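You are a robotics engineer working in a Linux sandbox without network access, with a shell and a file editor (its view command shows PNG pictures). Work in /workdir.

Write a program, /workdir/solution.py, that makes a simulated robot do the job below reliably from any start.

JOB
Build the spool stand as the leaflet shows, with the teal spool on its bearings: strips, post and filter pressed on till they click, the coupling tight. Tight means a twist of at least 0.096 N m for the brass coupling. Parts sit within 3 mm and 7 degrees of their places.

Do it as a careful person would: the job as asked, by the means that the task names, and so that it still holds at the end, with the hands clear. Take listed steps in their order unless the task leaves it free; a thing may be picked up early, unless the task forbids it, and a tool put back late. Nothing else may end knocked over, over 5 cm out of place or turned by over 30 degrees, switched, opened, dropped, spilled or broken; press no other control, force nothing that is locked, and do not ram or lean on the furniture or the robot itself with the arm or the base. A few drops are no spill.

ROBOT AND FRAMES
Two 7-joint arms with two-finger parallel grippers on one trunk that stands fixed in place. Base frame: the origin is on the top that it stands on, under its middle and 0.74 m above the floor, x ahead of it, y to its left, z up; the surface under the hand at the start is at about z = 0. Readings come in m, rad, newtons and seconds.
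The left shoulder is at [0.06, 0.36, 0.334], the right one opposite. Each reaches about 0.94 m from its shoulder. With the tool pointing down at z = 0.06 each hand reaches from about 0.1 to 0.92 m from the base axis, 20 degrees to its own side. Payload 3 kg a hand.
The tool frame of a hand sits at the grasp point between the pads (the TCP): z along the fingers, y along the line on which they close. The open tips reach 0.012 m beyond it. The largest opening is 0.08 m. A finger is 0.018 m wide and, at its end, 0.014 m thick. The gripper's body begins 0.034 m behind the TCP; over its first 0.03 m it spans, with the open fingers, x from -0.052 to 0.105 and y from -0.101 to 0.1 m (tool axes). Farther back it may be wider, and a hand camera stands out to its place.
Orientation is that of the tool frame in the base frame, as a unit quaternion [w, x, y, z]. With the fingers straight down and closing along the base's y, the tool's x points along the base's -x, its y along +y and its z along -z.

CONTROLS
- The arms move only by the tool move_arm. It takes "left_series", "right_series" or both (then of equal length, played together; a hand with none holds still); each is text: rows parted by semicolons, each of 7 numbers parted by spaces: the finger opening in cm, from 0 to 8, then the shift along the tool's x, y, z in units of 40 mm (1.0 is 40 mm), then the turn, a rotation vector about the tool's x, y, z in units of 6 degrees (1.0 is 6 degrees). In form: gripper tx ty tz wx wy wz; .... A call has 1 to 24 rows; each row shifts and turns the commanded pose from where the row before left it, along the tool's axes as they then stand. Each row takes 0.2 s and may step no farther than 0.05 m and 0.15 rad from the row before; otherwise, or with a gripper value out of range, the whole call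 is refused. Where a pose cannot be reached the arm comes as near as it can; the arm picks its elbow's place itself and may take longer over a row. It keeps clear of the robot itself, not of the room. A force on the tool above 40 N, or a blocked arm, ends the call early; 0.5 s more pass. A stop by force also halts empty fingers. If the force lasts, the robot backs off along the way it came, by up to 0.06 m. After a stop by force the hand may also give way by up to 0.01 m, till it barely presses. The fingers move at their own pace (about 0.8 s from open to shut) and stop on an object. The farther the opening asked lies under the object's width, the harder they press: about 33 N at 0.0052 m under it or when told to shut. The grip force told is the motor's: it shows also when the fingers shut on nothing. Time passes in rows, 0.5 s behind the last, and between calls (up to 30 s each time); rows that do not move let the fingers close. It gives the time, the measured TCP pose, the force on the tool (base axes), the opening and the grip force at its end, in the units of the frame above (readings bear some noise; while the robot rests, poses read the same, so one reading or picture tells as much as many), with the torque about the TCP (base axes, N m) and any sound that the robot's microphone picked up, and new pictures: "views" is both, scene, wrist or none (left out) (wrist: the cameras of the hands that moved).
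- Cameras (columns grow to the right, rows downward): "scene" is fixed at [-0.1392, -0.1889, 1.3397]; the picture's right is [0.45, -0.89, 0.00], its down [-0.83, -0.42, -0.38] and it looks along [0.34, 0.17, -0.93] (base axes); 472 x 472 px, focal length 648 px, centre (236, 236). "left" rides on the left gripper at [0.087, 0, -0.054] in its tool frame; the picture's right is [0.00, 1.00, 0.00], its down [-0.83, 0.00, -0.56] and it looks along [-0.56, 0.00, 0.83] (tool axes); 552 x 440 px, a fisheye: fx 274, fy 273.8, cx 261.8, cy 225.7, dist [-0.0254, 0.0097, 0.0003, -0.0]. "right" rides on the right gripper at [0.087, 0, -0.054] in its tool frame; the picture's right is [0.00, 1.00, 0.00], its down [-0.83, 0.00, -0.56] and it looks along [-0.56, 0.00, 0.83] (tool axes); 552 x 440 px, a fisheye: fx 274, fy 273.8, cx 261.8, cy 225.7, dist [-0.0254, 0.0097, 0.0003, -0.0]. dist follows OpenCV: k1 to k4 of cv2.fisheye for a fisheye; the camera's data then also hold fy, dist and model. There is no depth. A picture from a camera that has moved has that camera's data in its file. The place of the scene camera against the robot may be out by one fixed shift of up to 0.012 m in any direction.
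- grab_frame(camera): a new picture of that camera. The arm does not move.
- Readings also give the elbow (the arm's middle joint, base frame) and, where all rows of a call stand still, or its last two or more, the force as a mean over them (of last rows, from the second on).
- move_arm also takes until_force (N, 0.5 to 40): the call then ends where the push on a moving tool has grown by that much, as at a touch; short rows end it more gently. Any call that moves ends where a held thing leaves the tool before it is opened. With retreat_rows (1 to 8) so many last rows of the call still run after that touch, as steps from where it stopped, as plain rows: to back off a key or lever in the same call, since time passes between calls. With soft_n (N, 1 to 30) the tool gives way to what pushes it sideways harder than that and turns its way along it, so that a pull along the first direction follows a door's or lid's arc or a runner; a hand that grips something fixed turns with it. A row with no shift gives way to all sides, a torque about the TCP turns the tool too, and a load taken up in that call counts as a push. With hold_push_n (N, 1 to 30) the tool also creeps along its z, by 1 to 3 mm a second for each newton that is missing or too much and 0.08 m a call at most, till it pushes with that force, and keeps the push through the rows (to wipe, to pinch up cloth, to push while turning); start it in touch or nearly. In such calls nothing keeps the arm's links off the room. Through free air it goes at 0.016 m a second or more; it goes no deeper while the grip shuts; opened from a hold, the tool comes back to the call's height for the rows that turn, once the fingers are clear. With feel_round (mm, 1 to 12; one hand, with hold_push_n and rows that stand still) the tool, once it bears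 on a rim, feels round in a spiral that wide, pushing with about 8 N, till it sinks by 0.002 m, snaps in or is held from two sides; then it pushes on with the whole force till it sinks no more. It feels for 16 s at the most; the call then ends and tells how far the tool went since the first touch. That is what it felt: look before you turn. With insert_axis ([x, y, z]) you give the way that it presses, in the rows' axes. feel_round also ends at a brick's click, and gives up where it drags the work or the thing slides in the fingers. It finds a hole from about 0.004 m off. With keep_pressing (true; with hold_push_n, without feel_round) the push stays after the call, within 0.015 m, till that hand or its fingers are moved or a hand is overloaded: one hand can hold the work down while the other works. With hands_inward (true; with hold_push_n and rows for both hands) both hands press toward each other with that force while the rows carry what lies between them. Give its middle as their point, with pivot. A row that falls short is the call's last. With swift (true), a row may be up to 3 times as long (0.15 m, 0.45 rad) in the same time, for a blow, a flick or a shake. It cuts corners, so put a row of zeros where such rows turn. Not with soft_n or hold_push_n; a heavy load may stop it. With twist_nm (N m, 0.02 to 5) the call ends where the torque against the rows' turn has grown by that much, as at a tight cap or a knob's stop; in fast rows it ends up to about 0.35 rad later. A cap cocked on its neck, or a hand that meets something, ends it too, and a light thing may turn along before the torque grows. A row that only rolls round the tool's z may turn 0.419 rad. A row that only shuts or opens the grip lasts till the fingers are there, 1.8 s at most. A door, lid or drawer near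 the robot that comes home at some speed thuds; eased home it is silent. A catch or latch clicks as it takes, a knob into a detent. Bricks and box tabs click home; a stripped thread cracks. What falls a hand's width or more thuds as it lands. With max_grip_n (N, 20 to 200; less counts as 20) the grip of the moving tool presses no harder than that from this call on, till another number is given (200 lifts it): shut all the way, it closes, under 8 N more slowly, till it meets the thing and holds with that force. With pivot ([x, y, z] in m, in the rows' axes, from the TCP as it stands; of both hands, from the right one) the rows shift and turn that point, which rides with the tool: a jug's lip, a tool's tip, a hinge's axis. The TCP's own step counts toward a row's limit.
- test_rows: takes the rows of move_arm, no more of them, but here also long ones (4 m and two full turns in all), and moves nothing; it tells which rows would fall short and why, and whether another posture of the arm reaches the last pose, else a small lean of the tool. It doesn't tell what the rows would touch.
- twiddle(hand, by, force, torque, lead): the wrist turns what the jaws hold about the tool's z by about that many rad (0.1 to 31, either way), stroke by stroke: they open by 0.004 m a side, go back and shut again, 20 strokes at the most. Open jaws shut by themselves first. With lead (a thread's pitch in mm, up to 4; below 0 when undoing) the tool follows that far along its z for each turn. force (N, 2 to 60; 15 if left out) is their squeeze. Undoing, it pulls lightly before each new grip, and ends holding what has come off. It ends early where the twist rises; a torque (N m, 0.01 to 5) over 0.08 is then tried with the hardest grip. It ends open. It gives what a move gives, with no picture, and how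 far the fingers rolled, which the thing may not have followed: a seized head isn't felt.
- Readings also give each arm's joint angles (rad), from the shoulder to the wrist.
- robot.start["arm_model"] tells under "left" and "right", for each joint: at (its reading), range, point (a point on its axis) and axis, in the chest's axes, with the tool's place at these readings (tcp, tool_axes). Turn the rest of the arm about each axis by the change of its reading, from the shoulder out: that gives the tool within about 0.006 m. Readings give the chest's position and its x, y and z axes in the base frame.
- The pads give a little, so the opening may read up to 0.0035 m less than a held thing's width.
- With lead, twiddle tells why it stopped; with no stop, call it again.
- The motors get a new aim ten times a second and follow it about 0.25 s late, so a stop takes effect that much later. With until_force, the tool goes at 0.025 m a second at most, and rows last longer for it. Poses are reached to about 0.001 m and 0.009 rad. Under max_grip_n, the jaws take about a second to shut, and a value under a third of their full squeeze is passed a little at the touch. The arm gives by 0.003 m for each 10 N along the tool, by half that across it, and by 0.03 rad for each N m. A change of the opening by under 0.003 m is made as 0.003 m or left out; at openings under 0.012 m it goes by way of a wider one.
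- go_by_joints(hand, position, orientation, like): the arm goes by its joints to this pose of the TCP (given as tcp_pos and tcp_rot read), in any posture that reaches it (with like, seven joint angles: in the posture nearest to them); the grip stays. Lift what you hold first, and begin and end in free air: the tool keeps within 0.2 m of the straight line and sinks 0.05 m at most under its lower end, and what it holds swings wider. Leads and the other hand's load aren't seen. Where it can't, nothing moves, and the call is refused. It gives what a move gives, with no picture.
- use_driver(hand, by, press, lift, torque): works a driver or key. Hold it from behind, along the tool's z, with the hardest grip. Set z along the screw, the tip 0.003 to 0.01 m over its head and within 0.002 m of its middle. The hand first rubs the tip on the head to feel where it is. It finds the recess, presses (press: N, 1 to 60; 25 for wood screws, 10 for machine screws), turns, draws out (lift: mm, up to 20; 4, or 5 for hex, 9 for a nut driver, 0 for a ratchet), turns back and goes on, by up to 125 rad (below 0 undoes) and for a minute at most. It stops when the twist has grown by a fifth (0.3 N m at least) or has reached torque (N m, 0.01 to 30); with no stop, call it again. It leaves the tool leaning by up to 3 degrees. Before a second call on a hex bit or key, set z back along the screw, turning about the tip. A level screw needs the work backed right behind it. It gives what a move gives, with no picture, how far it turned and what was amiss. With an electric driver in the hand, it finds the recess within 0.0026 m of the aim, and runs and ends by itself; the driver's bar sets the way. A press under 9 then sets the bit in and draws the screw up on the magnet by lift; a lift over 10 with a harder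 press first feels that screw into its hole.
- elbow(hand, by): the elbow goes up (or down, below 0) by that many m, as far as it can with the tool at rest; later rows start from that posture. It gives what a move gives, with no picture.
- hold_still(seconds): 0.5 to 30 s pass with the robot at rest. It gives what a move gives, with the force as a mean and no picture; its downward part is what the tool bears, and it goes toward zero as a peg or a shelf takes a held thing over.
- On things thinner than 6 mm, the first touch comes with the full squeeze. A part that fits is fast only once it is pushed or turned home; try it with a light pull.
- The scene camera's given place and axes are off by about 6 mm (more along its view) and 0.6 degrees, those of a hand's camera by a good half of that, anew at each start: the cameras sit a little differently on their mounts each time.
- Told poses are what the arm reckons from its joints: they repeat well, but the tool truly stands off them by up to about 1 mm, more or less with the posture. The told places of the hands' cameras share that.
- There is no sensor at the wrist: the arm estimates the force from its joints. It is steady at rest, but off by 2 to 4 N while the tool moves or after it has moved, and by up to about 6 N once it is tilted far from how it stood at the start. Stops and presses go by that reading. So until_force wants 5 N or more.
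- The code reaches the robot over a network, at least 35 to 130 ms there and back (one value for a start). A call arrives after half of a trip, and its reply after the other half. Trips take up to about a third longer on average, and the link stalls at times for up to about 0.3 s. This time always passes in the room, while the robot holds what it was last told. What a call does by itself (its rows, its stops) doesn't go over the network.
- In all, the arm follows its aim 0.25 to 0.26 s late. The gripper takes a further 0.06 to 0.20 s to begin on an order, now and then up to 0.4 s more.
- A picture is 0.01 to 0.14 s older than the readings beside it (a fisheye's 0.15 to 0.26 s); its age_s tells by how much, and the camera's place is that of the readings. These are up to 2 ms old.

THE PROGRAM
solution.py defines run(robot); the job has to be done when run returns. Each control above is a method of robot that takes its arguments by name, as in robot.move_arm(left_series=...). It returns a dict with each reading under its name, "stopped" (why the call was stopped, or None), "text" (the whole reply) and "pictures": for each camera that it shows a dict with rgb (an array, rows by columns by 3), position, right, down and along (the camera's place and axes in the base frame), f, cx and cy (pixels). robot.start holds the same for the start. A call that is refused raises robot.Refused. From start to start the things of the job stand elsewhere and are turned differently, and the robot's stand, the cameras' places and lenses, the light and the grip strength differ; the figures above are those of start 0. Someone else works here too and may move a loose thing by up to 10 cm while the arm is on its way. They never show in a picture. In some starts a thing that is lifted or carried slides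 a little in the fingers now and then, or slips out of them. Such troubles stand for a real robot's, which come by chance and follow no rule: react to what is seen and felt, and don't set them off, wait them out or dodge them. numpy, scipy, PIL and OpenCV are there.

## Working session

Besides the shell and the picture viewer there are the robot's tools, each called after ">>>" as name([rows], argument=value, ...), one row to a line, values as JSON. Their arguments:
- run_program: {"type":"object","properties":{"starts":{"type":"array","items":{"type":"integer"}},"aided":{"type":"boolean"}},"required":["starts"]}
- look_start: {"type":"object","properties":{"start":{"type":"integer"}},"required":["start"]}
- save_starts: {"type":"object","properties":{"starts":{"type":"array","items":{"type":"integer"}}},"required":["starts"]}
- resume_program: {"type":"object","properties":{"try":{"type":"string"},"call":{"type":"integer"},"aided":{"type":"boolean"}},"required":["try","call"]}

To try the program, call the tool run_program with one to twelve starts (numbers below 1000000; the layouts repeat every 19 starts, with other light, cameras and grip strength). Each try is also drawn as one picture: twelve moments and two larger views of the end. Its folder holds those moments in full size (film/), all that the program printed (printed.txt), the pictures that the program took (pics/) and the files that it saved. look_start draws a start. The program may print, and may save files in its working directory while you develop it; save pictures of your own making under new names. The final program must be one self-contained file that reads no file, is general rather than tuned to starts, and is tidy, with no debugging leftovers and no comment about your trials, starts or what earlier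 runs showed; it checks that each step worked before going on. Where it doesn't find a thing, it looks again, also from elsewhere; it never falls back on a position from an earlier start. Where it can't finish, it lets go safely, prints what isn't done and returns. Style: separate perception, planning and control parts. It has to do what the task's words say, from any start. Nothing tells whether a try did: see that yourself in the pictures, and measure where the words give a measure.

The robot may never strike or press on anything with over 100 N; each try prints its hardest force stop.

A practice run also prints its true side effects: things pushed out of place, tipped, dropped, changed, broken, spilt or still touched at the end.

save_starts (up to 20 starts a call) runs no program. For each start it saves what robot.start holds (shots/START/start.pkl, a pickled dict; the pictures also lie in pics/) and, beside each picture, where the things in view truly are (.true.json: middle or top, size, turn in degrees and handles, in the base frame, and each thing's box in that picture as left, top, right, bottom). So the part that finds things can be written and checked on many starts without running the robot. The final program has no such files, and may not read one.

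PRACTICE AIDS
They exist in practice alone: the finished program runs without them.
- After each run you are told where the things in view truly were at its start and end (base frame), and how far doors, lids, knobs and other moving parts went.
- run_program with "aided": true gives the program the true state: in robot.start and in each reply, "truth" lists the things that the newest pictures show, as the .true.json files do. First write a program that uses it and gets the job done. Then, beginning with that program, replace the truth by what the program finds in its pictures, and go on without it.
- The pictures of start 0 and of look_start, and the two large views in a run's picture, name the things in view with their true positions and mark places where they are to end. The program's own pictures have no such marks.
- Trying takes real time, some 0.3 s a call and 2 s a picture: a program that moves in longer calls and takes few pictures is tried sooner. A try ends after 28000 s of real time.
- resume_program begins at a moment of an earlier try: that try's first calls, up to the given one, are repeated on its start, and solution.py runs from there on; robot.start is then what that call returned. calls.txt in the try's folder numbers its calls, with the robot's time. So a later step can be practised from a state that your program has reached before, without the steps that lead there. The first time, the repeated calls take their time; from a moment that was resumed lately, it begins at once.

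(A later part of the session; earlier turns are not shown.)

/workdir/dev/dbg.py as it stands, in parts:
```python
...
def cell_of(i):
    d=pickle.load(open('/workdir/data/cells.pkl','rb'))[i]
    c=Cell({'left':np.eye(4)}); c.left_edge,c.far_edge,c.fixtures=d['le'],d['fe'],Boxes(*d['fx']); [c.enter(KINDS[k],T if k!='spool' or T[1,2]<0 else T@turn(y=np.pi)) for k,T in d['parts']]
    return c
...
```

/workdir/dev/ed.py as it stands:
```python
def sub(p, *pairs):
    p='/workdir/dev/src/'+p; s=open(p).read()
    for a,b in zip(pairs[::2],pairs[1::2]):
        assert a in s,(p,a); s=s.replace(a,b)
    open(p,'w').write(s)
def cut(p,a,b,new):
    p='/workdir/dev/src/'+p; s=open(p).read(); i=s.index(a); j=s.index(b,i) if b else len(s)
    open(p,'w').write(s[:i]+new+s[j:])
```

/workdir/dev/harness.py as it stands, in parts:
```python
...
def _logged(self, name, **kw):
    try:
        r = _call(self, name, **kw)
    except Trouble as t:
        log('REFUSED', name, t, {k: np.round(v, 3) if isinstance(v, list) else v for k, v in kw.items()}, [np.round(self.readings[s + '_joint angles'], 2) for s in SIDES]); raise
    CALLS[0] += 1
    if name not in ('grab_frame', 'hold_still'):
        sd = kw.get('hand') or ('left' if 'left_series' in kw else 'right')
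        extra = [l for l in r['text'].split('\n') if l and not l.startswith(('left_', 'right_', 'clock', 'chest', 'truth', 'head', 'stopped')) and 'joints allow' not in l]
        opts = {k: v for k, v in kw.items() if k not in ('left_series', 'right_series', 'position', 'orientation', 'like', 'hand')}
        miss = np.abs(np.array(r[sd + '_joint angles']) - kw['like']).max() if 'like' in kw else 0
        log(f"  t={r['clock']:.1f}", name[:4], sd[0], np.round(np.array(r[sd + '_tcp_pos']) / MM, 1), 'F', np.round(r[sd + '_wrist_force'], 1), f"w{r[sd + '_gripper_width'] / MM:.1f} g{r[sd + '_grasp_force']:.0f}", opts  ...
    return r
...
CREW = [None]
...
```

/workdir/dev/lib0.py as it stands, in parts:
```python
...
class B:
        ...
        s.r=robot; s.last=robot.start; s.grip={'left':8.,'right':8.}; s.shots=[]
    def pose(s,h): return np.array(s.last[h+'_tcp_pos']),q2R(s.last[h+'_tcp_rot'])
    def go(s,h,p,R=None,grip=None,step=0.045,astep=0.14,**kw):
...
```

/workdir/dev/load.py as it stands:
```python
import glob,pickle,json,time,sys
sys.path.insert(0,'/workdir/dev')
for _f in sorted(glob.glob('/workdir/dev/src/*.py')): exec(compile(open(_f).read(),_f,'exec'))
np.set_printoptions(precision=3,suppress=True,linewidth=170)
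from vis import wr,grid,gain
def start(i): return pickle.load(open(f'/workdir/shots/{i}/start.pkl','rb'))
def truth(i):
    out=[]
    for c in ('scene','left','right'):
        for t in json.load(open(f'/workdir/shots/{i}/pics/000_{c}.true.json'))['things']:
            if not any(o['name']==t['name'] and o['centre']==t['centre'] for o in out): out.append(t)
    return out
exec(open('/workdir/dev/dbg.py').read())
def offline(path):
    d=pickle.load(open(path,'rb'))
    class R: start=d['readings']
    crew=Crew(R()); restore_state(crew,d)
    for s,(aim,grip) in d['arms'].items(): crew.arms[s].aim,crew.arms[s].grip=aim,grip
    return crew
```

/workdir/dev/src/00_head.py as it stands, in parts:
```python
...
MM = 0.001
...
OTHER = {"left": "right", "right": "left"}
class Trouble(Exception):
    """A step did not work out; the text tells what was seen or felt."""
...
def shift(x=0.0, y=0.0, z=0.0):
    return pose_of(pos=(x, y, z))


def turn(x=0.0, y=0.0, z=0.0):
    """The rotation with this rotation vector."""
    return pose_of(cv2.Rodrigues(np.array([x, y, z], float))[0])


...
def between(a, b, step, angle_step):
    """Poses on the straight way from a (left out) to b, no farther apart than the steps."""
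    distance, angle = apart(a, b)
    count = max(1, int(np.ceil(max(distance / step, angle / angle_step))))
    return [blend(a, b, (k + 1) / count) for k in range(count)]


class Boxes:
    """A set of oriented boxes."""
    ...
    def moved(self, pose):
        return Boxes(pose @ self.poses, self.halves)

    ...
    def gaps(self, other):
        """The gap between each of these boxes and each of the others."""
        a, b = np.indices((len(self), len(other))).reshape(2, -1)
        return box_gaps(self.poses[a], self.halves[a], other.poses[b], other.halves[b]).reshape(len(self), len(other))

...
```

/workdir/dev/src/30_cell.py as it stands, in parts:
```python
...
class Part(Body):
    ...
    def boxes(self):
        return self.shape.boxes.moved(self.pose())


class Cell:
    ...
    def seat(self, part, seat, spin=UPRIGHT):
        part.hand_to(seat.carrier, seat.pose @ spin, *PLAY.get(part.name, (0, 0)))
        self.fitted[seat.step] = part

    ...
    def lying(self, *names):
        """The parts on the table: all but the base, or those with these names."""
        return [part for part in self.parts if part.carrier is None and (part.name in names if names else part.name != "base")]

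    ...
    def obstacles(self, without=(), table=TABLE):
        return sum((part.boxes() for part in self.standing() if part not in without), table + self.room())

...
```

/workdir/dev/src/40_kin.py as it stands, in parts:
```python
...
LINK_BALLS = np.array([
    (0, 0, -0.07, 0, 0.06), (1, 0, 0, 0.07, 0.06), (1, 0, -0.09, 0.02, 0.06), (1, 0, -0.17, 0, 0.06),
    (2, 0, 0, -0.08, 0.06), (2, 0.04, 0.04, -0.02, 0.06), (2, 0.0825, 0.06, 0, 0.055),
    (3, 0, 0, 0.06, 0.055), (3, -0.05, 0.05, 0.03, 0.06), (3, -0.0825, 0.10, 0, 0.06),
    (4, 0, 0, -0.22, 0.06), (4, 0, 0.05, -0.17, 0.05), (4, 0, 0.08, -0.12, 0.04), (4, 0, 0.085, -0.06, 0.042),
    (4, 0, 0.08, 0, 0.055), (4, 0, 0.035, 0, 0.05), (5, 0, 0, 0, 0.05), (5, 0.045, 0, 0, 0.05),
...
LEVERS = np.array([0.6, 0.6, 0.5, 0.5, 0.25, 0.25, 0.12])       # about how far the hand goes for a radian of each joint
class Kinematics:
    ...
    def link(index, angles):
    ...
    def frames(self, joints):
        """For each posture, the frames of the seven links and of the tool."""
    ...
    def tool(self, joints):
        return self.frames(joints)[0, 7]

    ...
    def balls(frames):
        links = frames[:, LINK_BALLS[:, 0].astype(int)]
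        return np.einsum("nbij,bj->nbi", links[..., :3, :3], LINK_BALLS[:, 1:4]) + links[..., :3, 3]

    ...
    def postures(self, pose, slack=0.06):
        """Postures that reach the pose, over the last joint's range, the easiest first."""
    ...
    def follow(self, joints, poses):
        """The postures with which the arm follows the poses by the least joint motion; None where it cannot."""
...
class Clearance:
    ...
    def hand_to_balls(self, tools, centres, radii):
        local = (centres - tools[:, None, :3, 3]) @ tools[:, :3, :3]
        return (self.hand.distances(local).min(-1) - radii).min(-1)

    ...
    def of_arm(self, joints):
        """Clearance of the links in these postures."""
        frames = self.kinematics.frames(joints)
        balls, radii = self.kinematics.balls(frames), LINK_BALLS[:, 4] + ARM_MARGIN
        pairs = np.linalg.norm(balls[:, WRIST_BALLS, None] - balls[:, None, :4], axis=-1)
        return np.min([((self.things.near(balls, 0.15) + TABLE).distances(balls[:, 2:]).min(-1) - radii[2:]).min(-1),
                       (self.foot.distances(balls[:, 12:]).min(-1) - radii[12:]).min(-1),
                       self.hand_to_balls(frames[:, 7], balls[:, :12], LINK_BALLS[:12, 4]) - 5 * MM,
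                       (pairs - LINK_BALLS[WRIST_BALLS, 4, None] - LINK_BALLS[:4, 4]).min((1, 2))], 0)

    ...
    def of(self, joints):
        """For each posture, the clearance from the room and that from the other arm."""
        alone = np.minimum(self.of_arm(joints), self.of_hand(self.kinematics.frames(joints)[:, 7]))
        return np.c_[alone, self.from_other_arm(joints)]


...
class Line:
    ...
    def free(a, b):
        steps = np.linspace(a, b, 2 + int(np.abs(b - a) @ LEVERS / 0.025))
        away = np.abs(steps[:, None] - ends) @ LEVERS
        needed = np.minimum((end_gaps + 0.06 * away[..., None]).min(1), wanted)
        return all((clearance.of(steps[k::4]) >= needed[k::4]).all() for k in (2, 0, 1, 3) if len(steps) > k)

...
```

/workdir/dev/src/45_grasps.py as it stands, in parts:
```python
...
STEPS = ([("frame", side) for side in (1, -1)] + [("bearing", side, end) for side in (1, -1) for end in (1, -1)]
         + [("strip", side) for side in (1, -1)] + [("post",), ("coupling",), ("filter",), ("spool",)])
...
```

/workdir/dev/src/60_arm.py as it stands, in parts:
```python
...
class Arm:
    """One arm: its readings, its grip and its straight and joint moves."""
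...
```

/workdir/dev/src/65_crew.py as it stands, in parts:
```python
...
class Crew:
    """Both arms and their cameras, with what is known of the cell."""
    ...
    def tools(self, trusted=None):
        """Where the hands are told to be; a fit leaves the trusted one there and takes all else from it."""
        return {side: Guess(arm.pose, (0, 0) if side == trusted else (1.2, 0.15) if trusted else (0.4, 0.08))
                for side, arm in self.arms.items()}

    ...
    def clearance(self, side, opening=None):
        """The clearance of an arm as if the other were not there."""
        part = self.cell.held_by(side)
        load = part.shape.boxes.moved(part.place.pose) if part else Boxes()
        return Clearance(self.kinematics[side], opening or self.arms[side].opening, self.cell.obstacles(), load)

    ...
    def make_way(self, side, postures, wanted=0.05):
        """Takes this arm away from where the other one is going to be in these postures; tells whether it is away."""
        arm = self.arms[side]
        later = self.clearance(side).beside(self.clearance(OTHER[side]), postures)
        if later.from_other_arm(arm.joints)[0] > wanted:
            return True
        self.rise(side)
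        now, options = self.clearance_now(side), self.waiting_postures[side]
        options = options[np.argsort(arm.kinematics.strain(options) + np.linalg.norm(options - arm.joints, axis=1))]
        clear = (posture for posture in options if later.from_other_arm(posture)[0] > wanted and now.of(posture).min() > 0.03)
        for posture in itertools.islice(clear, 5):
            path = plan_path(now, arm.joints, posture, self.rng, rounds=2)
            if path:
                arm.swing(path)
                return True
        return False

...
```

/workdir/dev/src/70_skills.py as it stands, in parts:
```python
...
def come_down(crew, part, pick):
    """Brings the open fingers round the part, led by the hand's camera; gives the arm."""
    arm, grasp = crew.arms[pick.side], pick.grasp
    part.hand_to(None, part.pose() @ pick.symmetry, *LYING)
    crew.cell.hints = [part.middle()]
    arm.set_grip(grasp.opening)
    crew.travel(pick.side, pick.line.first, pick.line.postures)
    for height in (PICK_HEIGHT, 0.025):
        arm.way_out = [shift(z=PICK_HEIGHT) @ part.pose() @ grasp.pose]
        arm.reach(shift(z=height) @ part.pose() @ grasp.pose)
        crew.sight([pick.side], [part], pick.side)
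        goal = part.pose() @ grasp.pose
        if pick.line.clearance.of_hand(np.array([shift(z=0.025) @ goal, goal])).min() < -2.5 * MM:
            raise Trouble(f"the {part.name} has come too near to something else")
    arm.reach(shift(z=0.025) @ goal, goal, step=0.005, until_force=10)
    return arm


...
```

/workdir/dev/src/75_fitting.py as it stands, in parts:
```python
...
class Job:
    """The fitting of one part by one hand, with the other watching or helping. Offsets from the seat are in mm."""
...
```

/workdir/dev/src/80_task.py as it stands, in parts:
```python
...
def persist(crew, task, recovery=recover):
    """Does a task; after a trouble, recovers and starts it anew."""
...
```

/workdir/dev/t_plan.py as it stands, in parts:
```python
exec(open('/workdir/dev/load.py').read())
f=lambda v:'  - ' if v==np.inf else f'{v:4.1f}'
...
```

```bash
cd /workdir; cat > dev/mock.py <<'E'
exec(open('/workdir/dev/load.py').read())
import types,traceback
S=dict(calls=0,zmax=0,gap=9,notes=[],step=None,width=0.0266,strokes=0)
def put(arm,q):
    T=arm.kinematics.tool(q); r=arm.link.readings; s=arm.side
    r[s+'_joint angles']=q; r[s+'_tcp_pos']=T[:3,3]; r[s+'_tcp_rot']=np.roll(Rotation.from_matrix(T[:3,:3]).as_quat(),1)
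    S['zmax']=max(S['zmax'],T[2,3])
    o=CREW.arms[OTHER[s]]; a,b=(x.kinematics.balls(x.kinematics.frames(x.joints))[0] for x in (arm,o))
    g=(np.linalg.norm(a[:,None]-b,axis=-1)-LINK_BALLS[:,4:]-LINK_BALLS[:,4]).min()
    if g<S['gap']: S['gap']=g; S['where']=S['step']
def play(self,poses,grips=None,**o):
    S['calls']+=1
    Q=self.kinematics.follow(self.joints,poses)
    if Q is None: raise Trouble('mock: out of reach '+'<'.join(f.name for f in traceback.extract_stack()[-3:-7:-1]))
    for q in Q: put(self,q)
    self.aim=poses[-1]
    if grips:
        self.grip=grips[-1]; self.link.readings[self.side+'_gripper_width']=self.grip or S['width']; S['width']=0.0266; self.link.clicks+=1
    self.link.clicks+=o.get('until_force',0)>20
    return dict(stopped=None)
def swing(self,path):
    for p in path:
        S['calls']+=int(np.ceil(np.abs((p-self.joints)/[0.7,0.6,0.9,0.7,1.2,1.0,1.8]).max()))
        for q in np.linspace(self.joints,p,12): put(self,q)
    self.aim=self.pose
def twiddle(self,a,t,p):
    self.play(between(self.aim,self.aim@turn(z=a),1,.12)); S['strokes']+=1; return S['strokes']>2
Arm.play,Arm.swing,Arm.twiddle=play,swing,twiddle
def sight(self,sides,parts,trusted): S['calls']+=1+len(sides); return [types.SimpleNamespace(tools=self.tools(trusted))]
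Crew.sight=sight; Crew.look=lambda self,*s,**k:[]
Job.verify=lambda *a:None; revise=lambda *a:None
_grip=grip
def grip(arm,part,g): S['width']=g.width; _grip(arm,part,g)
_watch=Job.watch
def watch(self):
    _watch(self)
    if len(self.cameras)<2: S['notes'].append('nowatch '+self.seat.name[:2])
Job.watch=watch
_do=do_step
def do_step(crew,step): S['step']=step; _do(crew,step)
for a in sys.argv[1:]:
    i,_,seed=a.partition('.'); i=int(i)
    S.update(calls=0,zmax=0,gap=9,notes=[],step=None,strokes=0); t=time.time()
    crew=CREW=Crew(types.SimpleNamespace(start=start(i))); crew.cell=cell_of(i); crew.rng=np.random.default_rng(int(seed or 0))
    if seed:
        for _ in range(200):
            p=crew.cell.base if int(seed)%2 else crew.rng.choice(crew.cell.lying()); keep=p.place.pose; an=crew.rng.uniform(0,7)
            T=shift(*crew.rng.uniform(.05,.1)*np.array([np.cos(an),np.sin(an)]))@keep
            if p.shape.boxes.moved(T).gaps(crew.cell.obstacles([p],Boxes())).min()>.008: p.place.pose=T; break
    print=lambda *a:S['notes'].append(f"{S['step']} "+' '.join(map(str,a)))
    try:
        persist(crew,place_base)
        while len(crew.cell.done)<len(STEPS): persist(crew,do_next_step)
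    except Trouble as e: print('GIVEUP',e)
    except Exception: print(traceback.format_exc())
    del print
    print(a,'done',len(crew.cell.done),'calls',S['calls'],f"zmax {S['zmax']:.2f} gap {S['gap']/MM:.0f}@{S.get('where')} {time.time()-t:.0f}s",*S['notes'],sep=' ',flush=True)
E
cat > dev/par.sh <<'E'
#!/bin/bash
# par.sh script args.. : runs the script on the args in two halves
export OMP_NUM_THREADS=1 OPENBLAS_NUM_THREADS=1; s=$1; shift
printf '%s\n' "$@" | xargs -P2 -n1 python3 $s 2>&1
E
chmod +x dev/par.sh; time dev/par.sh dev/mock.py 12 2 0 1 | cut -c1-600
```

```text
2 done 6 calls 550 zmax 0.45 gap 65@('bearing', -1, 1) 34s nowatch fr ('frame', -1) Trouble: mock: out of reach leave<pick_up<take<fetch. nowatch be nowatch be ('strip', 1) Trouble: mock: out of reach reach<travel<come_down<pick_up. ('strip', 1) Trouble: mock: out of reach reach<travel<come_down<pick_up. ('strip', 1) Trouble: the right arm finds no free way. ('strip', 1) Trouble: the right arm finds no free way. ('strip', 1) Trouble: the right arm finds no free way. ('strip', 1) Trouble: the right arm finds no free way. ('strip', 1) GIVEUP there have been too many troubles
12 done 9 calls 853 zmax 0.44 gap -65@('frame', -1) 55s ('frame', -1) Trouble: the right arm finds no free way. nowatch fr nowatch be nowatch be ('strip', -1) Trouble: the right arm finds no free way. ('post',) Trouble: the right arm finds no free way. ('post',) Trouble: the right arm finds no free way. ('coupling',) Trouble: the right arm finds no free way. ('coupling',) Trouble: the right arm finds no free way. ('coupling',) Trouble: the right arm finds no free way. ('coupling',) Trouble: the right arm finds no free way. ('coupling',) Trouble: the right arm finds no free way. ('coupling',) T
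0 done 12 calls 953 zmax 0.55 gap 39@('strip', -1) 56s ('frame', 1) Trouble: the left arm finds no free way. nowatch be nowatch be nowatch be ('strip', 1) Trouble: the right arm finds no free way. nowatch po ('filter',) Trouble: the right arm finds no free way.
1 done 12 calls 984 zmax 0.57 gap -21@('strip', -1) 103s ('frame', 1) Trouble: the right arm finds no free way. nowatch fr nowatch be ('bearing', 1, -1) Trouble: the right arm finds no free way. nowatch be ('bearing', -1, 1) Trouble: the left arm finds no free way. nowatch be nowatch be ('strip', -1) Trouble: the left arm finds no free way. nowatch sp
real	2m38.935s
user	4m8.359s
sys	0m0.575s
```

```bash
cd /workdir; python3 - <<'E'
s=open('/workdir/dev/mock.py').read()
s=s.replace("for a in sys.argv[1:]:",'''import os
if os.environ.get('V'):
    _pp=plan_path
    def plan_path(cl,a,b,rng,**k):
        t=time.time(); r=_pp(cl,a,b,rng,**k)
        if not r:
            K=cl.kinematics; sys.stdout.write(f"{S['step']} {'<'.join(f.name for f in traceback.extract_stack()[-2:-6:-1])} sh{K.shoulder[1]:.1f} {K.tool(a)[:3,3].round(2)}->{K.tool(b)[:3,3].round(2)} {(cl.of(np.array([a,b]))/MM).round().tolist()} dq{(b-a).round(1)} {time.time()-t:.0f}s\\n")
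        return r
for a in sys.argv[1:]:''')
open('/workdir/dev/mock.py','w').write(s)
E
V=1 dev/par.sh dev/mock.py 12 2 | grep -v done | uniq | cut -c1-220 | head -50
```

```text
('frame', 1) travel<go_and_look<watch<watch sh-0.4 [ 0.54 -0.42  0.28]->[ 0.23 -0.12  0.12] [[40.0, 70.0], [18.0, 35.0]] dq[ 1.2  0.1  0.3  0.5  2.1 -1.   0.6] 1s
('bearing', 1, 1) travel<go_and_look<watch<watch sh-0.4 [ 0.41 -0.41  0.3 ]->[ 0.24 -0.01  0.16] [[40.0, 67.0], [15.0, 37.0]] dq[ 1.1  0.3  0.1  0.2 -0.6 -0.7  1.5] 1s
('bearing', -1, -1) make_way<travel<bring<do_step sh-0.4 [ 0.32 -0.01  0.28]->[ 0.41 -0.27  0.22] [[40.0, 29.0], [40.0, 70.0]] dq[-0.4  0.1 -0.2 -0.1  0.5  0.6 -0.6] 0s
('bearing', -1, -1) make_way<travel<bring<do_step sh-0.4 [ 0.32 -0.01  0.28]->[ 0.4  -0.39  0.18] [[40.0, 29.0], [40.0, 70.0]] dq[-0.8  0.2 -0.3 -0.1  0.8  0.5 -0. ] 0s
('bearing', -1, -1) make_way<travel<bring<do_step sh-0.4 [ 0.32 -0.01  0.28]->[ 0.46 -0.35  0.27] [[40.0, 29.0], [40.0, 70.0]] dq[-0.7  0.1 -0.2 -0.2  0.8  0.5 -0.5] 0s
('bearing', -1, -1) make_way<travel<bring<do_step sh-0.4 [ 0.32 -0.01  0.28]->[ 0.41 -0.35  0.23] [[40.0, 29.0], [40.0, 70.0]] dq[-0.2 -0.  -0.7 -0.   0.4  0.5 -0.6] 0s
('strip', 1) travel<bring_helper<fit_strip<do_step sh-0.4 [ 0.54 -0.42  0.28]->[ 0.27 -0.04  0.07] [[40.0, 70.0], [17.0, 7.0]] dq[ 1.1  0.3  0.1  0.3 -1.9 -0.3  1.6] 1s
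('strip', 1) travel<bring_helper<fit_strip<do_step sh-0.4 [ 0.54 -0.35  0.33]->[ 0.27 -0.04  0.07] [[40.0, 70.0], [17.0, 7.0]] dq[ 0.7  0.3  0.2  0.6 -1.6 -0.7  0.5] 1s
('strip', 1) travel<bring_helper<fit_strip<do_step sh-0.4 [ 0.45 -0.29  0.23]->[ 0.27 -0.04  0.07] [[40.0, 70.0], [17.0, 7.0]] dq[ 0.8  0.5  0.   0.  -1.7 -0.2  1. ] 1s
('strip', 1) travel<bring_helper<fit_strip<do_step sh-0.4 [ 0.5  -0.49  0.28]->[ 0.27 -0.04  0.07] [[40.0, 70.0], [17.0, 7.0]] dq[ 1.4  0.4  0.   0.2 -1.9 -0.3  1.8] 1s
('frame', -1) travel<come_down<pick_up<take sh-0.4 [ 0.48 -0.17  0.27]->[0.07 0.13 0.09] [[40.0, 70.0], [10.0, -67.0]] dq[ 0.1  1.3  1.2 -0.4 -1.2  0.6 -3.6] 1s
('bearing', -1, -1) make_way<travel<come_down<pick_up sh-0.4 [0.24 0.03 0.12]->[ 0.54 -0.42  0.28] [[30.0, 11.0], [40.0, 70.0]] dq[-1.  -0.4 -0.3  0.1  0.2 -0.2  1.3] 1s
('bearing', -1, -1) make_way<travel<come_down<pick_up sh-0.4 [0.24 0.03 0.12]->[ 0.5  -0.49  0.28] [[30.0, 11.0], [40.0, 70.0]] dq[-1.2 -0.5 -0.3  0.2  0.2 -0.2  1.1] 0s
('bearing', -1, -1) make_way<travel<come_down<pick_up sh-0.4 [0.24 0.03 0.12]->[ 0.41 -0.49  0.38] [[30.0, 11.0], [40.0, 70.0]] dq[-1.2 -0.9 -0.3  0.3  0.1 -0.   1.1] 0s
('bearing', -1, -1) make_way<travel<come_down<pick_up sh-0.4 [0.24 0.03 0.12]->[ 0.51 -0.49  0.4 ] [[30.0, 11.0], [40.0, 70.0]] dq[-1.1 -0.6 -0.3 -0.   0.1  0.   1.5] 0s
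('bearing', -1, -1) make_way<travel<come_down<pick_up sh-0.4 [0.24 0.03 0.12]->[ 0.46 -0.55  0.43] [[30.0, 11.0], [40.0, 70.0]] dq[-1.2 -0.7 -0.3  0.   0.1  0.1  1.3] 0s
('bearing', -1, -1) make_way<travel<bring<do_step sh0.4 [ 0.3  -0.06  0.33]->[0.48 0.38 0.33] [[15.0, 38.0], [38.0, 70.0]] dq[-1.  -0.1  0.  -0.   1.1  0.5  0.7] 0s
('bearing', -1, -1) make_way<travel<bring<do_step sh0.4 [ 0.3  -0.06  0.33]->[0.43 0.4  0.43] [[15.0, 38.0], [40.0, 70.0]] dq[-1.  -0.3  0.  -0.2  1.1  0.9  0.8] 0s
('bearing', -1, -1) make_way<travel<bring<do_step sh0.4 [ 0.3  -0.06  0.33]->[0.42 0.33 0.42] [[15.0, 38.0], [36.0, 70.0]] dq[-0.9 -0.2  0.1 -0.2  1.3  1.   1. ] 0s
('strip', 1) make_way<travel<come_down<pick_up sh-0.4 [0.33 0.02 0.12]->[ 0.5  -0.49  0.28] [[40.0, 11.0], [40.0, 70.0]] dq[-0.9 -0.6 -0.4  0.3  0.4 -0.3  1.2] 1s
('strip', 1) make_way<travel<come_down<pick_up sh-0.4 [0.33 0.02 0.12]->[ 0.54 -0.42  0.28] [[40.0, 11.0], [40.0, 70.0]] dq[-0.7 -0.5 -0.5  0.2  0.4 -0.3  1.4] 0s
('strip', 1) make_way<travel<come_down<pick_up sh-0.4 [0.33 0.02 0.12]->[ 0.41 -0.49  0.38] [[40.0, 11.0], [40.0, 70.0]] dq[-0.8 -1.  -0.5  0.4  0.3 -0.1  1.1] 1s
('strip', 1) make_way<travel<come_down<pick_up sh-0.4 [0.33 0.02 0.12]->[ 0.46 -0.55  0.43] [[40.0, 11.0], [40.0, 70.0]] dq[-0.9 -0.8 -0.5  0.1  0.2  0.   1.3] 0s
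('strip', 1) make_way<travel<come_down<pick_up sh-0.4 [0.33 0.02 0.12]->[ 0.51 -0.49  0.4 ] [[40.0, 11.0], [40.0, 70.0]] dq[-0.8 -0.7 -0.5  0.1  0.2 -0.   1.5] 0s
('strip', -1) make_way<travel<come_down<pick_up sh-0.4 [ 0.24 -0.04  0.12]->[ 0.43 -0.51  0.19] [[22.0, 63.0], [40.0, 70.0]] dq[-0.  -0.  -1.4 -0.1  0.5  0.4 -0.2] 0s
('strip', -1) make_way<travel<come_down<pick_up sh-0.4 [ 0.24 -0.04  0.12]->[ 0.47 -0.5   0.29] [[22.0, 63.0], [40.0, 70.0]] dq[-0.1 -0.1 -1.3 -0.3  0.7  0.6 -0.4] 0s
('strip', -1) make_way<travel<come_down<pick_up sh-0.4 [ 0.24 -0.04  0.12]->[ 0.46 -0.5   0.29] [[22.0, 63.0], [40.0, 70.0]] dq[-0.  -0.2 -1.3 -0.2  0.6  0.5 -0.6] 1s
('strip', -1) make_way<travel<come_down<pick_up sh-0.4 [ 0.24 -0.04  0.12]->[ 0.45 -0.29  0.23] [[22.0, 63.0], [40.0, 70.0]] dq[ 0.3 -0.1 -1.2 -0.1  0.9  0.4 -0.5] 0s
('strip', -1) make_way<travel<come_down<pick_up sh-0.4 [ 0.24 -0.04  0.12]->[ 0.55 -0.38  0.24] [[22.0, 63.0], [40.0, 70.0]] dq[ 0.1  0.1 -1.2 -0.5  1.   0.6 -0.1] 1s
('strip', -1) travel<hand_over<fetch<do_step sh-0.4 [ 0.24 -0.04  0.12]->[ 0.51 -0.18  0.23] [[22.0, 70.0], [25.0, 70.0]] dq[ 0.2  0.4 -1.3 -0.6  2.3  1.1  2.6] 1s
('post',) travel<hand_over<fetch<do_step sh-0.4 [0.24 0.02 0.17]->[0.31 0.03 0.38] [[15.0, 49.0], [7.0, 20.0]] dq[ 0.  -0.3 -0.  -0.2  0.1  0.4 -2.1] 0s
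('post',) travel<hand_over<fetch<do_step sh-0.4 [ 0.4  -0.15  0.21]->[0.32 0.1  0.27] [[40.0, 70.0], [15.0, 20.0]] dq[ 0.8  0.3 -0.  -0.3 -1.3  0.4 -2.3] 1s
('coupling',) make_way<travel<bring<do_step sh-0.4 [0.27 0.   0.27]->[ 0.42 -0.46  0.33] [[7.0, 23.0], [40.0, 70.0]] dq[-1.1 -0.2 -0.2 -0.1  1.8  0.5  0.9] 0s
('coupling',) make_way<travel<bring<do_step sh-0.4 [0.27 0.   0.27]->[ 0.49 -0.48  0.22] [[7.0, 23.0], [40.0, 70.0]] dq[-1.1  0.3 -0.2 -0.2  1.7  0.3  1.2] 0s
('coupling',) make_way<travel<bring<do_step sh-0.4 [0.27 0.   0.27]->[ 0.41 -0.49  0.38] [[7.0, 23.0], [40.0, 70.0]] dq[-1.2 -0.2 -0.2 -0.2  1.9  0.7  0.6] 0s
('coupling',) make_way<travel<bring<do_step sh-0.4 [0.27 0.   0.27]->[ 0.46 -0.5   0.29] [[7.0, 23.0], [40.0, 70.0]] dq[-1.1  0.1 -0.2 -0.2  1.6  0.5  1.4] 0s
('coupling',) make_way<travel<bring<do_step sh-0.4 [0.27 0.   0.27]->[ 0.45 -0.29  0.23] [[7.0, 23.0], [40.0, 70.0]] dq[-0.7  0.2 -0.1 -0.2  1.9  0.4  1.5] 0s
('coupling',) travel<bring_helper<fit_coupling<do_step sh-0.4 [ 0.42 -0.46  0.33]->[ 0.21 -0.04  0.08] [[40.0, 70.0], [1.0, 37.0]] dq[ 0.7  0.7  0.6  0.  -1.1 -0.4  1.4] 1s
('coupling',) travel<bring_helper<fit_coupling<do_step sh-0.4 [ 0.5  -0.49  0.28]->[ 0.21 -0.04  0.08] [[40.0, 70.0], [1.0, 37.0]] dq[ 0.9  0.3  0.6  0.3 -1.4 -0.3  1.6] 1s
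('coupling',) travel<bring_helper<fit_coupling<do_step sh-0.4 [ 0.45 -0.29  0.23]->[ 0.21 -0.04  0.08] [[40.0, 70.0], [1.0, 37.0]] dq[ 0.4  0.4  0.6  0.1 -1.2 -0.2  0.8] 1s
```

```bash
cd /workdir; cat > /tmp/e.py <<'E'
import sys; sys.path.insert(0,'/workdir/dev')
from ed import *
sub('40_kin.py','''        """Clearance of the links in these postures."""''','''        """Clearance of the links in these postures; that of the arm from itself counts fourfold, as it is known well."""''',
'''                       self.hand_to_balls(frames[:, 7], balls[:, :12], LINK_BALLS[:12, 4]) - 5 * MM,
                       (pairs''','''                       4 * (self.hand_to_balls(frames[:, 7], balls[:, :12], LINK_BALLS[:12, 4]) - 5 * MM),
                       4 * (pairs''')
cut('40_kin.py','def plan_path(',None,'''def plan_path(clearance, start, goal, rng, attempts=600, wanted=0.025):
    """Postures between which straight joint moves lead from start to goal; None if none are found.

    Two trees grow from the ends till they meet. Near an end that is in close quarters, less room is asked for.
    """
    kinematics = clearance.kinematics
    ends = np.array([start, goal])
    end_gaps = np.minimum(clearance.of(ends), wanted) - 2 * MM

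    def stride(a, b):
        """The farthest posture on the way from a to b up to which that is free."""
        way = np.linspace(a, b, 2 + int(np.abs(b - a) @ LEVERS / 0.025))
        for first in range(1, len(way), 8):
            steps = way[first:first + 8]
            needed = np.minimum((end_gaps + 0.04 * (np.abs(steps[:, None] - ends) @ LEVERS)[..., None]).min(1), wanted)
            blocked = (clearance.of(steps) < needed).any(1)
            if blocked.any():
                return way[first + np.argmax(blocked) - 1]
        return b

    def grow(branches, aim):
        nearest = min(branches, key=lambda branch: np.abs(branch[-1] - aim) @ LEVERS)
        reached = stride(nearest[-1], aim)
        branches += [nearest + [reached]] * bool((reached != nearest[-1]).any())
        return nearest + [reached]

    def shortened(path):
        out = path[:1]
        while len(path) > 1:
            path = path[next(i for i in range(len(path) - 1, 0, -1) if i == 1 or stride(path[0], path[i]) is path[i]):]
            out.append(path[0])
        return out

    if stride(start, goal) is goal:
        return [goal]
    trees, paths = ([[start]], [[goal]]), []
    for attempt in range(attempts):
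        aim = start + rng.random() * (goal - start) + (rng.normal(size=7) - (0, 0.4, 0, 0.2, 0, 0, 0)) * rng.uniform(0.15, 0.4 + attempt / 500)
        aim = np.clip(aim, kinematics.low + 0.12, kinematics.high - 0.12)
        tool = kinematics.tool(aim)
        if tool[2, 2] > 0 or tool[0, 3] < 0.1 or not 0.1 < tool[2, 3] < 0.6:
            continue
        one = grow(trees[attempt % 2], aim)
        two = grow(trees[1 - attempt % 2], one[-1])
        if two[-1] is one[-1]:
            paths.append(shortened((one + two[-2::-1])[::-1 if attempt % 2 else 1]))
        if len(paths) == 4:
            break
    return min(paths, key=lambda path: np.linalg.norm(np.diff(path, axis=0) * LEVERS, axis=1).sum() + 0.1 * len(path))[1:] if paths else None


''')
sub('65_crew.py','self.rng, rounds=2)','self.rng, 200)')
E
python3 /tmp/e.py; V=1 dev/par.sh dev/mock.py 12 2 | uniq | cut -c1-320 | head -30
```

```text
12 done 0 calls 39 zmax 0.33 gap 170@('frame', 1) 4s ('frame', 1) Traceback (most recent call last):
  File "/workdir/dev/mock.py", line 61, in <module>
    while len(crew.cell.done)<len(STEPS): persist(crew,do_next_step)
                                          ~~~~~~~^^^^^^^^^^^^^^^^^^^
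  File "/workdir/dev/src/80_task.py", line 49, in persist
    return task(crew)
  File "/workdir/dev/src/80_task.py", line 56, in do_next_step
    do_step(crew, next(step for step in STEPS if step not in crew.cell.done))
    ~~~~~~~^^^^^^^^^^^^^^^^^^^^^^^^^^^^^^^^^^^^^^^^^^^^^^^^^^^^^^^^^^^^^^^^^^
  File "/workdir/dev/mock.py", line 40, in do_step
    def do_step(crew,step): S['step']=step; _do(crew,step)
                                            ~~~^^^^^^^^^^^
  File "/workdir/dev/src/80_task.py", line 20, in do_step
    job.bring()
    ~~~~~~~~~^^
  File "/workdir/dev/src/75_fitting.py", line 36, in bring
    self.crew.travel(self.arm.side, line.first, line.postures)
    ~~~~~~~~~~~~~~~~^^^^^^^^^^^^^^^^^^^^^^^^^^^^^^^^^^^^^^^^^^
  File "/workdir/dev/src/65_crew.py", line 94, in travel
    if not self.make_way(other, ends + list(np.linspace(arm.joints, before, 8)[:-1])):
           ~~~~~~~~~~~~~^^^^^^^^^^^^^^^^^^^^^^^^^^^^^^^^^^^^^^^^^^^^^^^^^^^^^^^^^^^^^
  File "/workdir/dev/src/65_crew.py", line 77, in make_way
    path = plan_path(now, arm.joints, posture, self.rng, 200)
TypeError: plan_path() takes 4 positional arguments but 5 were given

2 done 0 calls 38 zmax 0.29 gap 135@('frame', 1) 4s ('frame', 1) Traceback (most recent call last):
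  File "/workdir/dev/mock.py", line 61, in <module>
    while len(crew.cell.done)<len(STEPS): persist(crew,do_next_step)
                                          ~~~~~~~^^^^^^^^^^^^^^^^^^^
  File "/workdir/dev/src/80_task.py", line 49, in persist
```

```bash
cd /workdir; wc -l dev/src/*; cat dev/mock.py
```

```text
   170 dev/src/00_head.py
    27 dev/src/10_hand.py
    85 dev/src/15_shapes.py
    70 dev/src/16_kit.py
   261 dev/src/20_fit.py
   115 dev/src/25_find.py
   159 dev/src/30_cell.py
   318 dev/src/40_kin.py
   146 dev/src/45_grasps.py
   267 dev/src/50_plans.py
   128 dev/src/60_arm.py
   129 dev/src/65_crew.py
    86 dev/src/68_survey.py
   168 dev/src/70_skills.py
   264 dev/src/75_fitting.py
    69 dev/src/80_task.py
  2462 total
exec(open('/workdir/dev/load.py').read())
import types,traceback
S=dict(calls=0,zmax=0,gap=9,notes=[],step=None,width=0.0266,strokes=0)
def put(arm,q):
    T=arm.kinematics.tool(q); r=arm.link.readings; s=arm.side
    r[s+'_joint angles']=q; r[s+'_tcp_pos']=T[:3,3]; r[s+'_tcp_rot']=np.roll(Rotation.from_matrix(T[:3,:3]).as_quat(),1)
    S['zmax']=max(S['zmax'],T[2,3])
    o=CREW.arms[OTHER[s]]; a,b=(x.kinematics.balls(x.kinematics.frames(x.joints))[0] for x in (arm,o))
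    g=(np.linalg.norm(a[:,None]-b,axis=-1)-LINK_BALLS[:,4:]-LINK_BALLS[:,4]).min()
    if g<S['gap']: S['gap']=g; S['where']=S['step']
def play(self,poses,grips=None,**o):
    S['calls']+=1
    Q=self.kinematics.follow(self.joints,poses)
    if Q is None: raise Trouble('mock: out of reach '+'<'.join(f.name for f in traceback.extract_stack()[-3:-7:-1]))
    for q in Q: put(self,q)
    self.aim=poses[-1]
    if grips:
        self.grip=grips[-1]; self.link.readings[self.side+'_gripper_width']=self.grip or S['width']; S['width']=0.0266; self.link.clicks+=1
    self.link.clicks+=o.get('until_force',0)>20
    return dict(stopped=None)
def swing(self,path):
    for p in path:
        S['calls']+=int(np.ceil(np.abs((p-self.joints)/[0.7,0.6,0.9,0.7,1.2,1.0,1.8]).max()))
        for q in np.linspace(self.joints,p,12): put(self,q)
    self.aim=self.pose
def twiddle(self,a,t,p):
    self.play(between(self.aim,self.aim@turn(z=a),1,.12)); S['strokes']+=1; return S['strokes']>2
Arm.play,Arm.swing,Arm.twiddle=play,swing,twiddle
def sight(self,sides,parts,trusted): S['calls']+=1+len(sides); return [types.SimpleNamespace(tools=self.tools(trusted))]
Crew.sight=sight; Crew.look=lambda self,*s,**k:[]
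Job.verify=lambda *a:None; revise=lambda *a:None
_grip=grip
def grip(arm,part,g): S['width']=g.width; _grip(arm,part,g)
_watch=Job.watch
def watch(self):
    _watch(self)
    if len(self.cameras)<2: S['notes'].append('nowatch '+self.seat.name[:2])
Job.watch=watch
_do=do_step
def do_step(crew,step): S['step']=step; _do(crew,step)
import os
if os.environ.get('V'):
    _pp=plan_path
    def plan_path(cl,a,b,rng,**k):
        t=time.time(); r=_pp(cl,a,b,rng,**k)
        if not r:
            K=cl.kinematics; sys.stdout.write(f"{S['step']} {'<'.join(f.name for f in traceback.extract_stack()[-2:-6:-1])} sh{K.shoulder[1]:.1f} {K.tool(a)[:3,3].round(2)}->{K.tool(b)[:3,3].round(2)} {(cl.of(np.array([a,b]))/MM).round().tolist()} dq{(b-a).round(1)} {time.time()-t:.0f}s\n")
        return r
for a in sys.argv[1:]:
    i,_,seed=a.partition('.'); i=int(i)
    S.update(calls=0,zmax=0,gap=9,notes=[],step=None,strokes=0); t=time.time()
    crew=CREW=Crew(types.SimpleNamespace(start=start(i))); crew.cell=cell_of(i); crew.rng=np.random.default_rng(int(seed or 0))
    if seed:
        for _ in range(200):
            p=crew.cell.base if int(seed)%2 else crew.rng.choice(crew.cell.lying()); keep=p.place.pose; an=crew.rng.uniform(0,7)
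            T=shift(*crew.rng.uniform(.05,.1)*np.array([np.cos(an),np.sin(an)]))@keep
            if p.shape.boxes.moved(T).gaps(crew.cell.obstacles([p],Boxes())).min()>.008: p.place.pose=T; break
    print=lambda *a:S['notes'].append(f"{S['step']} "+' '.join(map(str,a)))
    try:
        persist(crew,place_base)
        while len(crew.cell.done)<len(STEPS): persist(crew,do_next_step)
    except Trouble as e: print('GIVEUP',e)
    except Exception: print(traceback.format_exc())
    del print
    print(a,'done',len(crew.cell.done),'calls',S['calls'],f"zmax {S['zmax']:.2f} gap {S['gap']/MM:.0f}@{S.get('where')} {time.time()-t:.0f}s",*S['notes'],sep=' ',flush=True)
```

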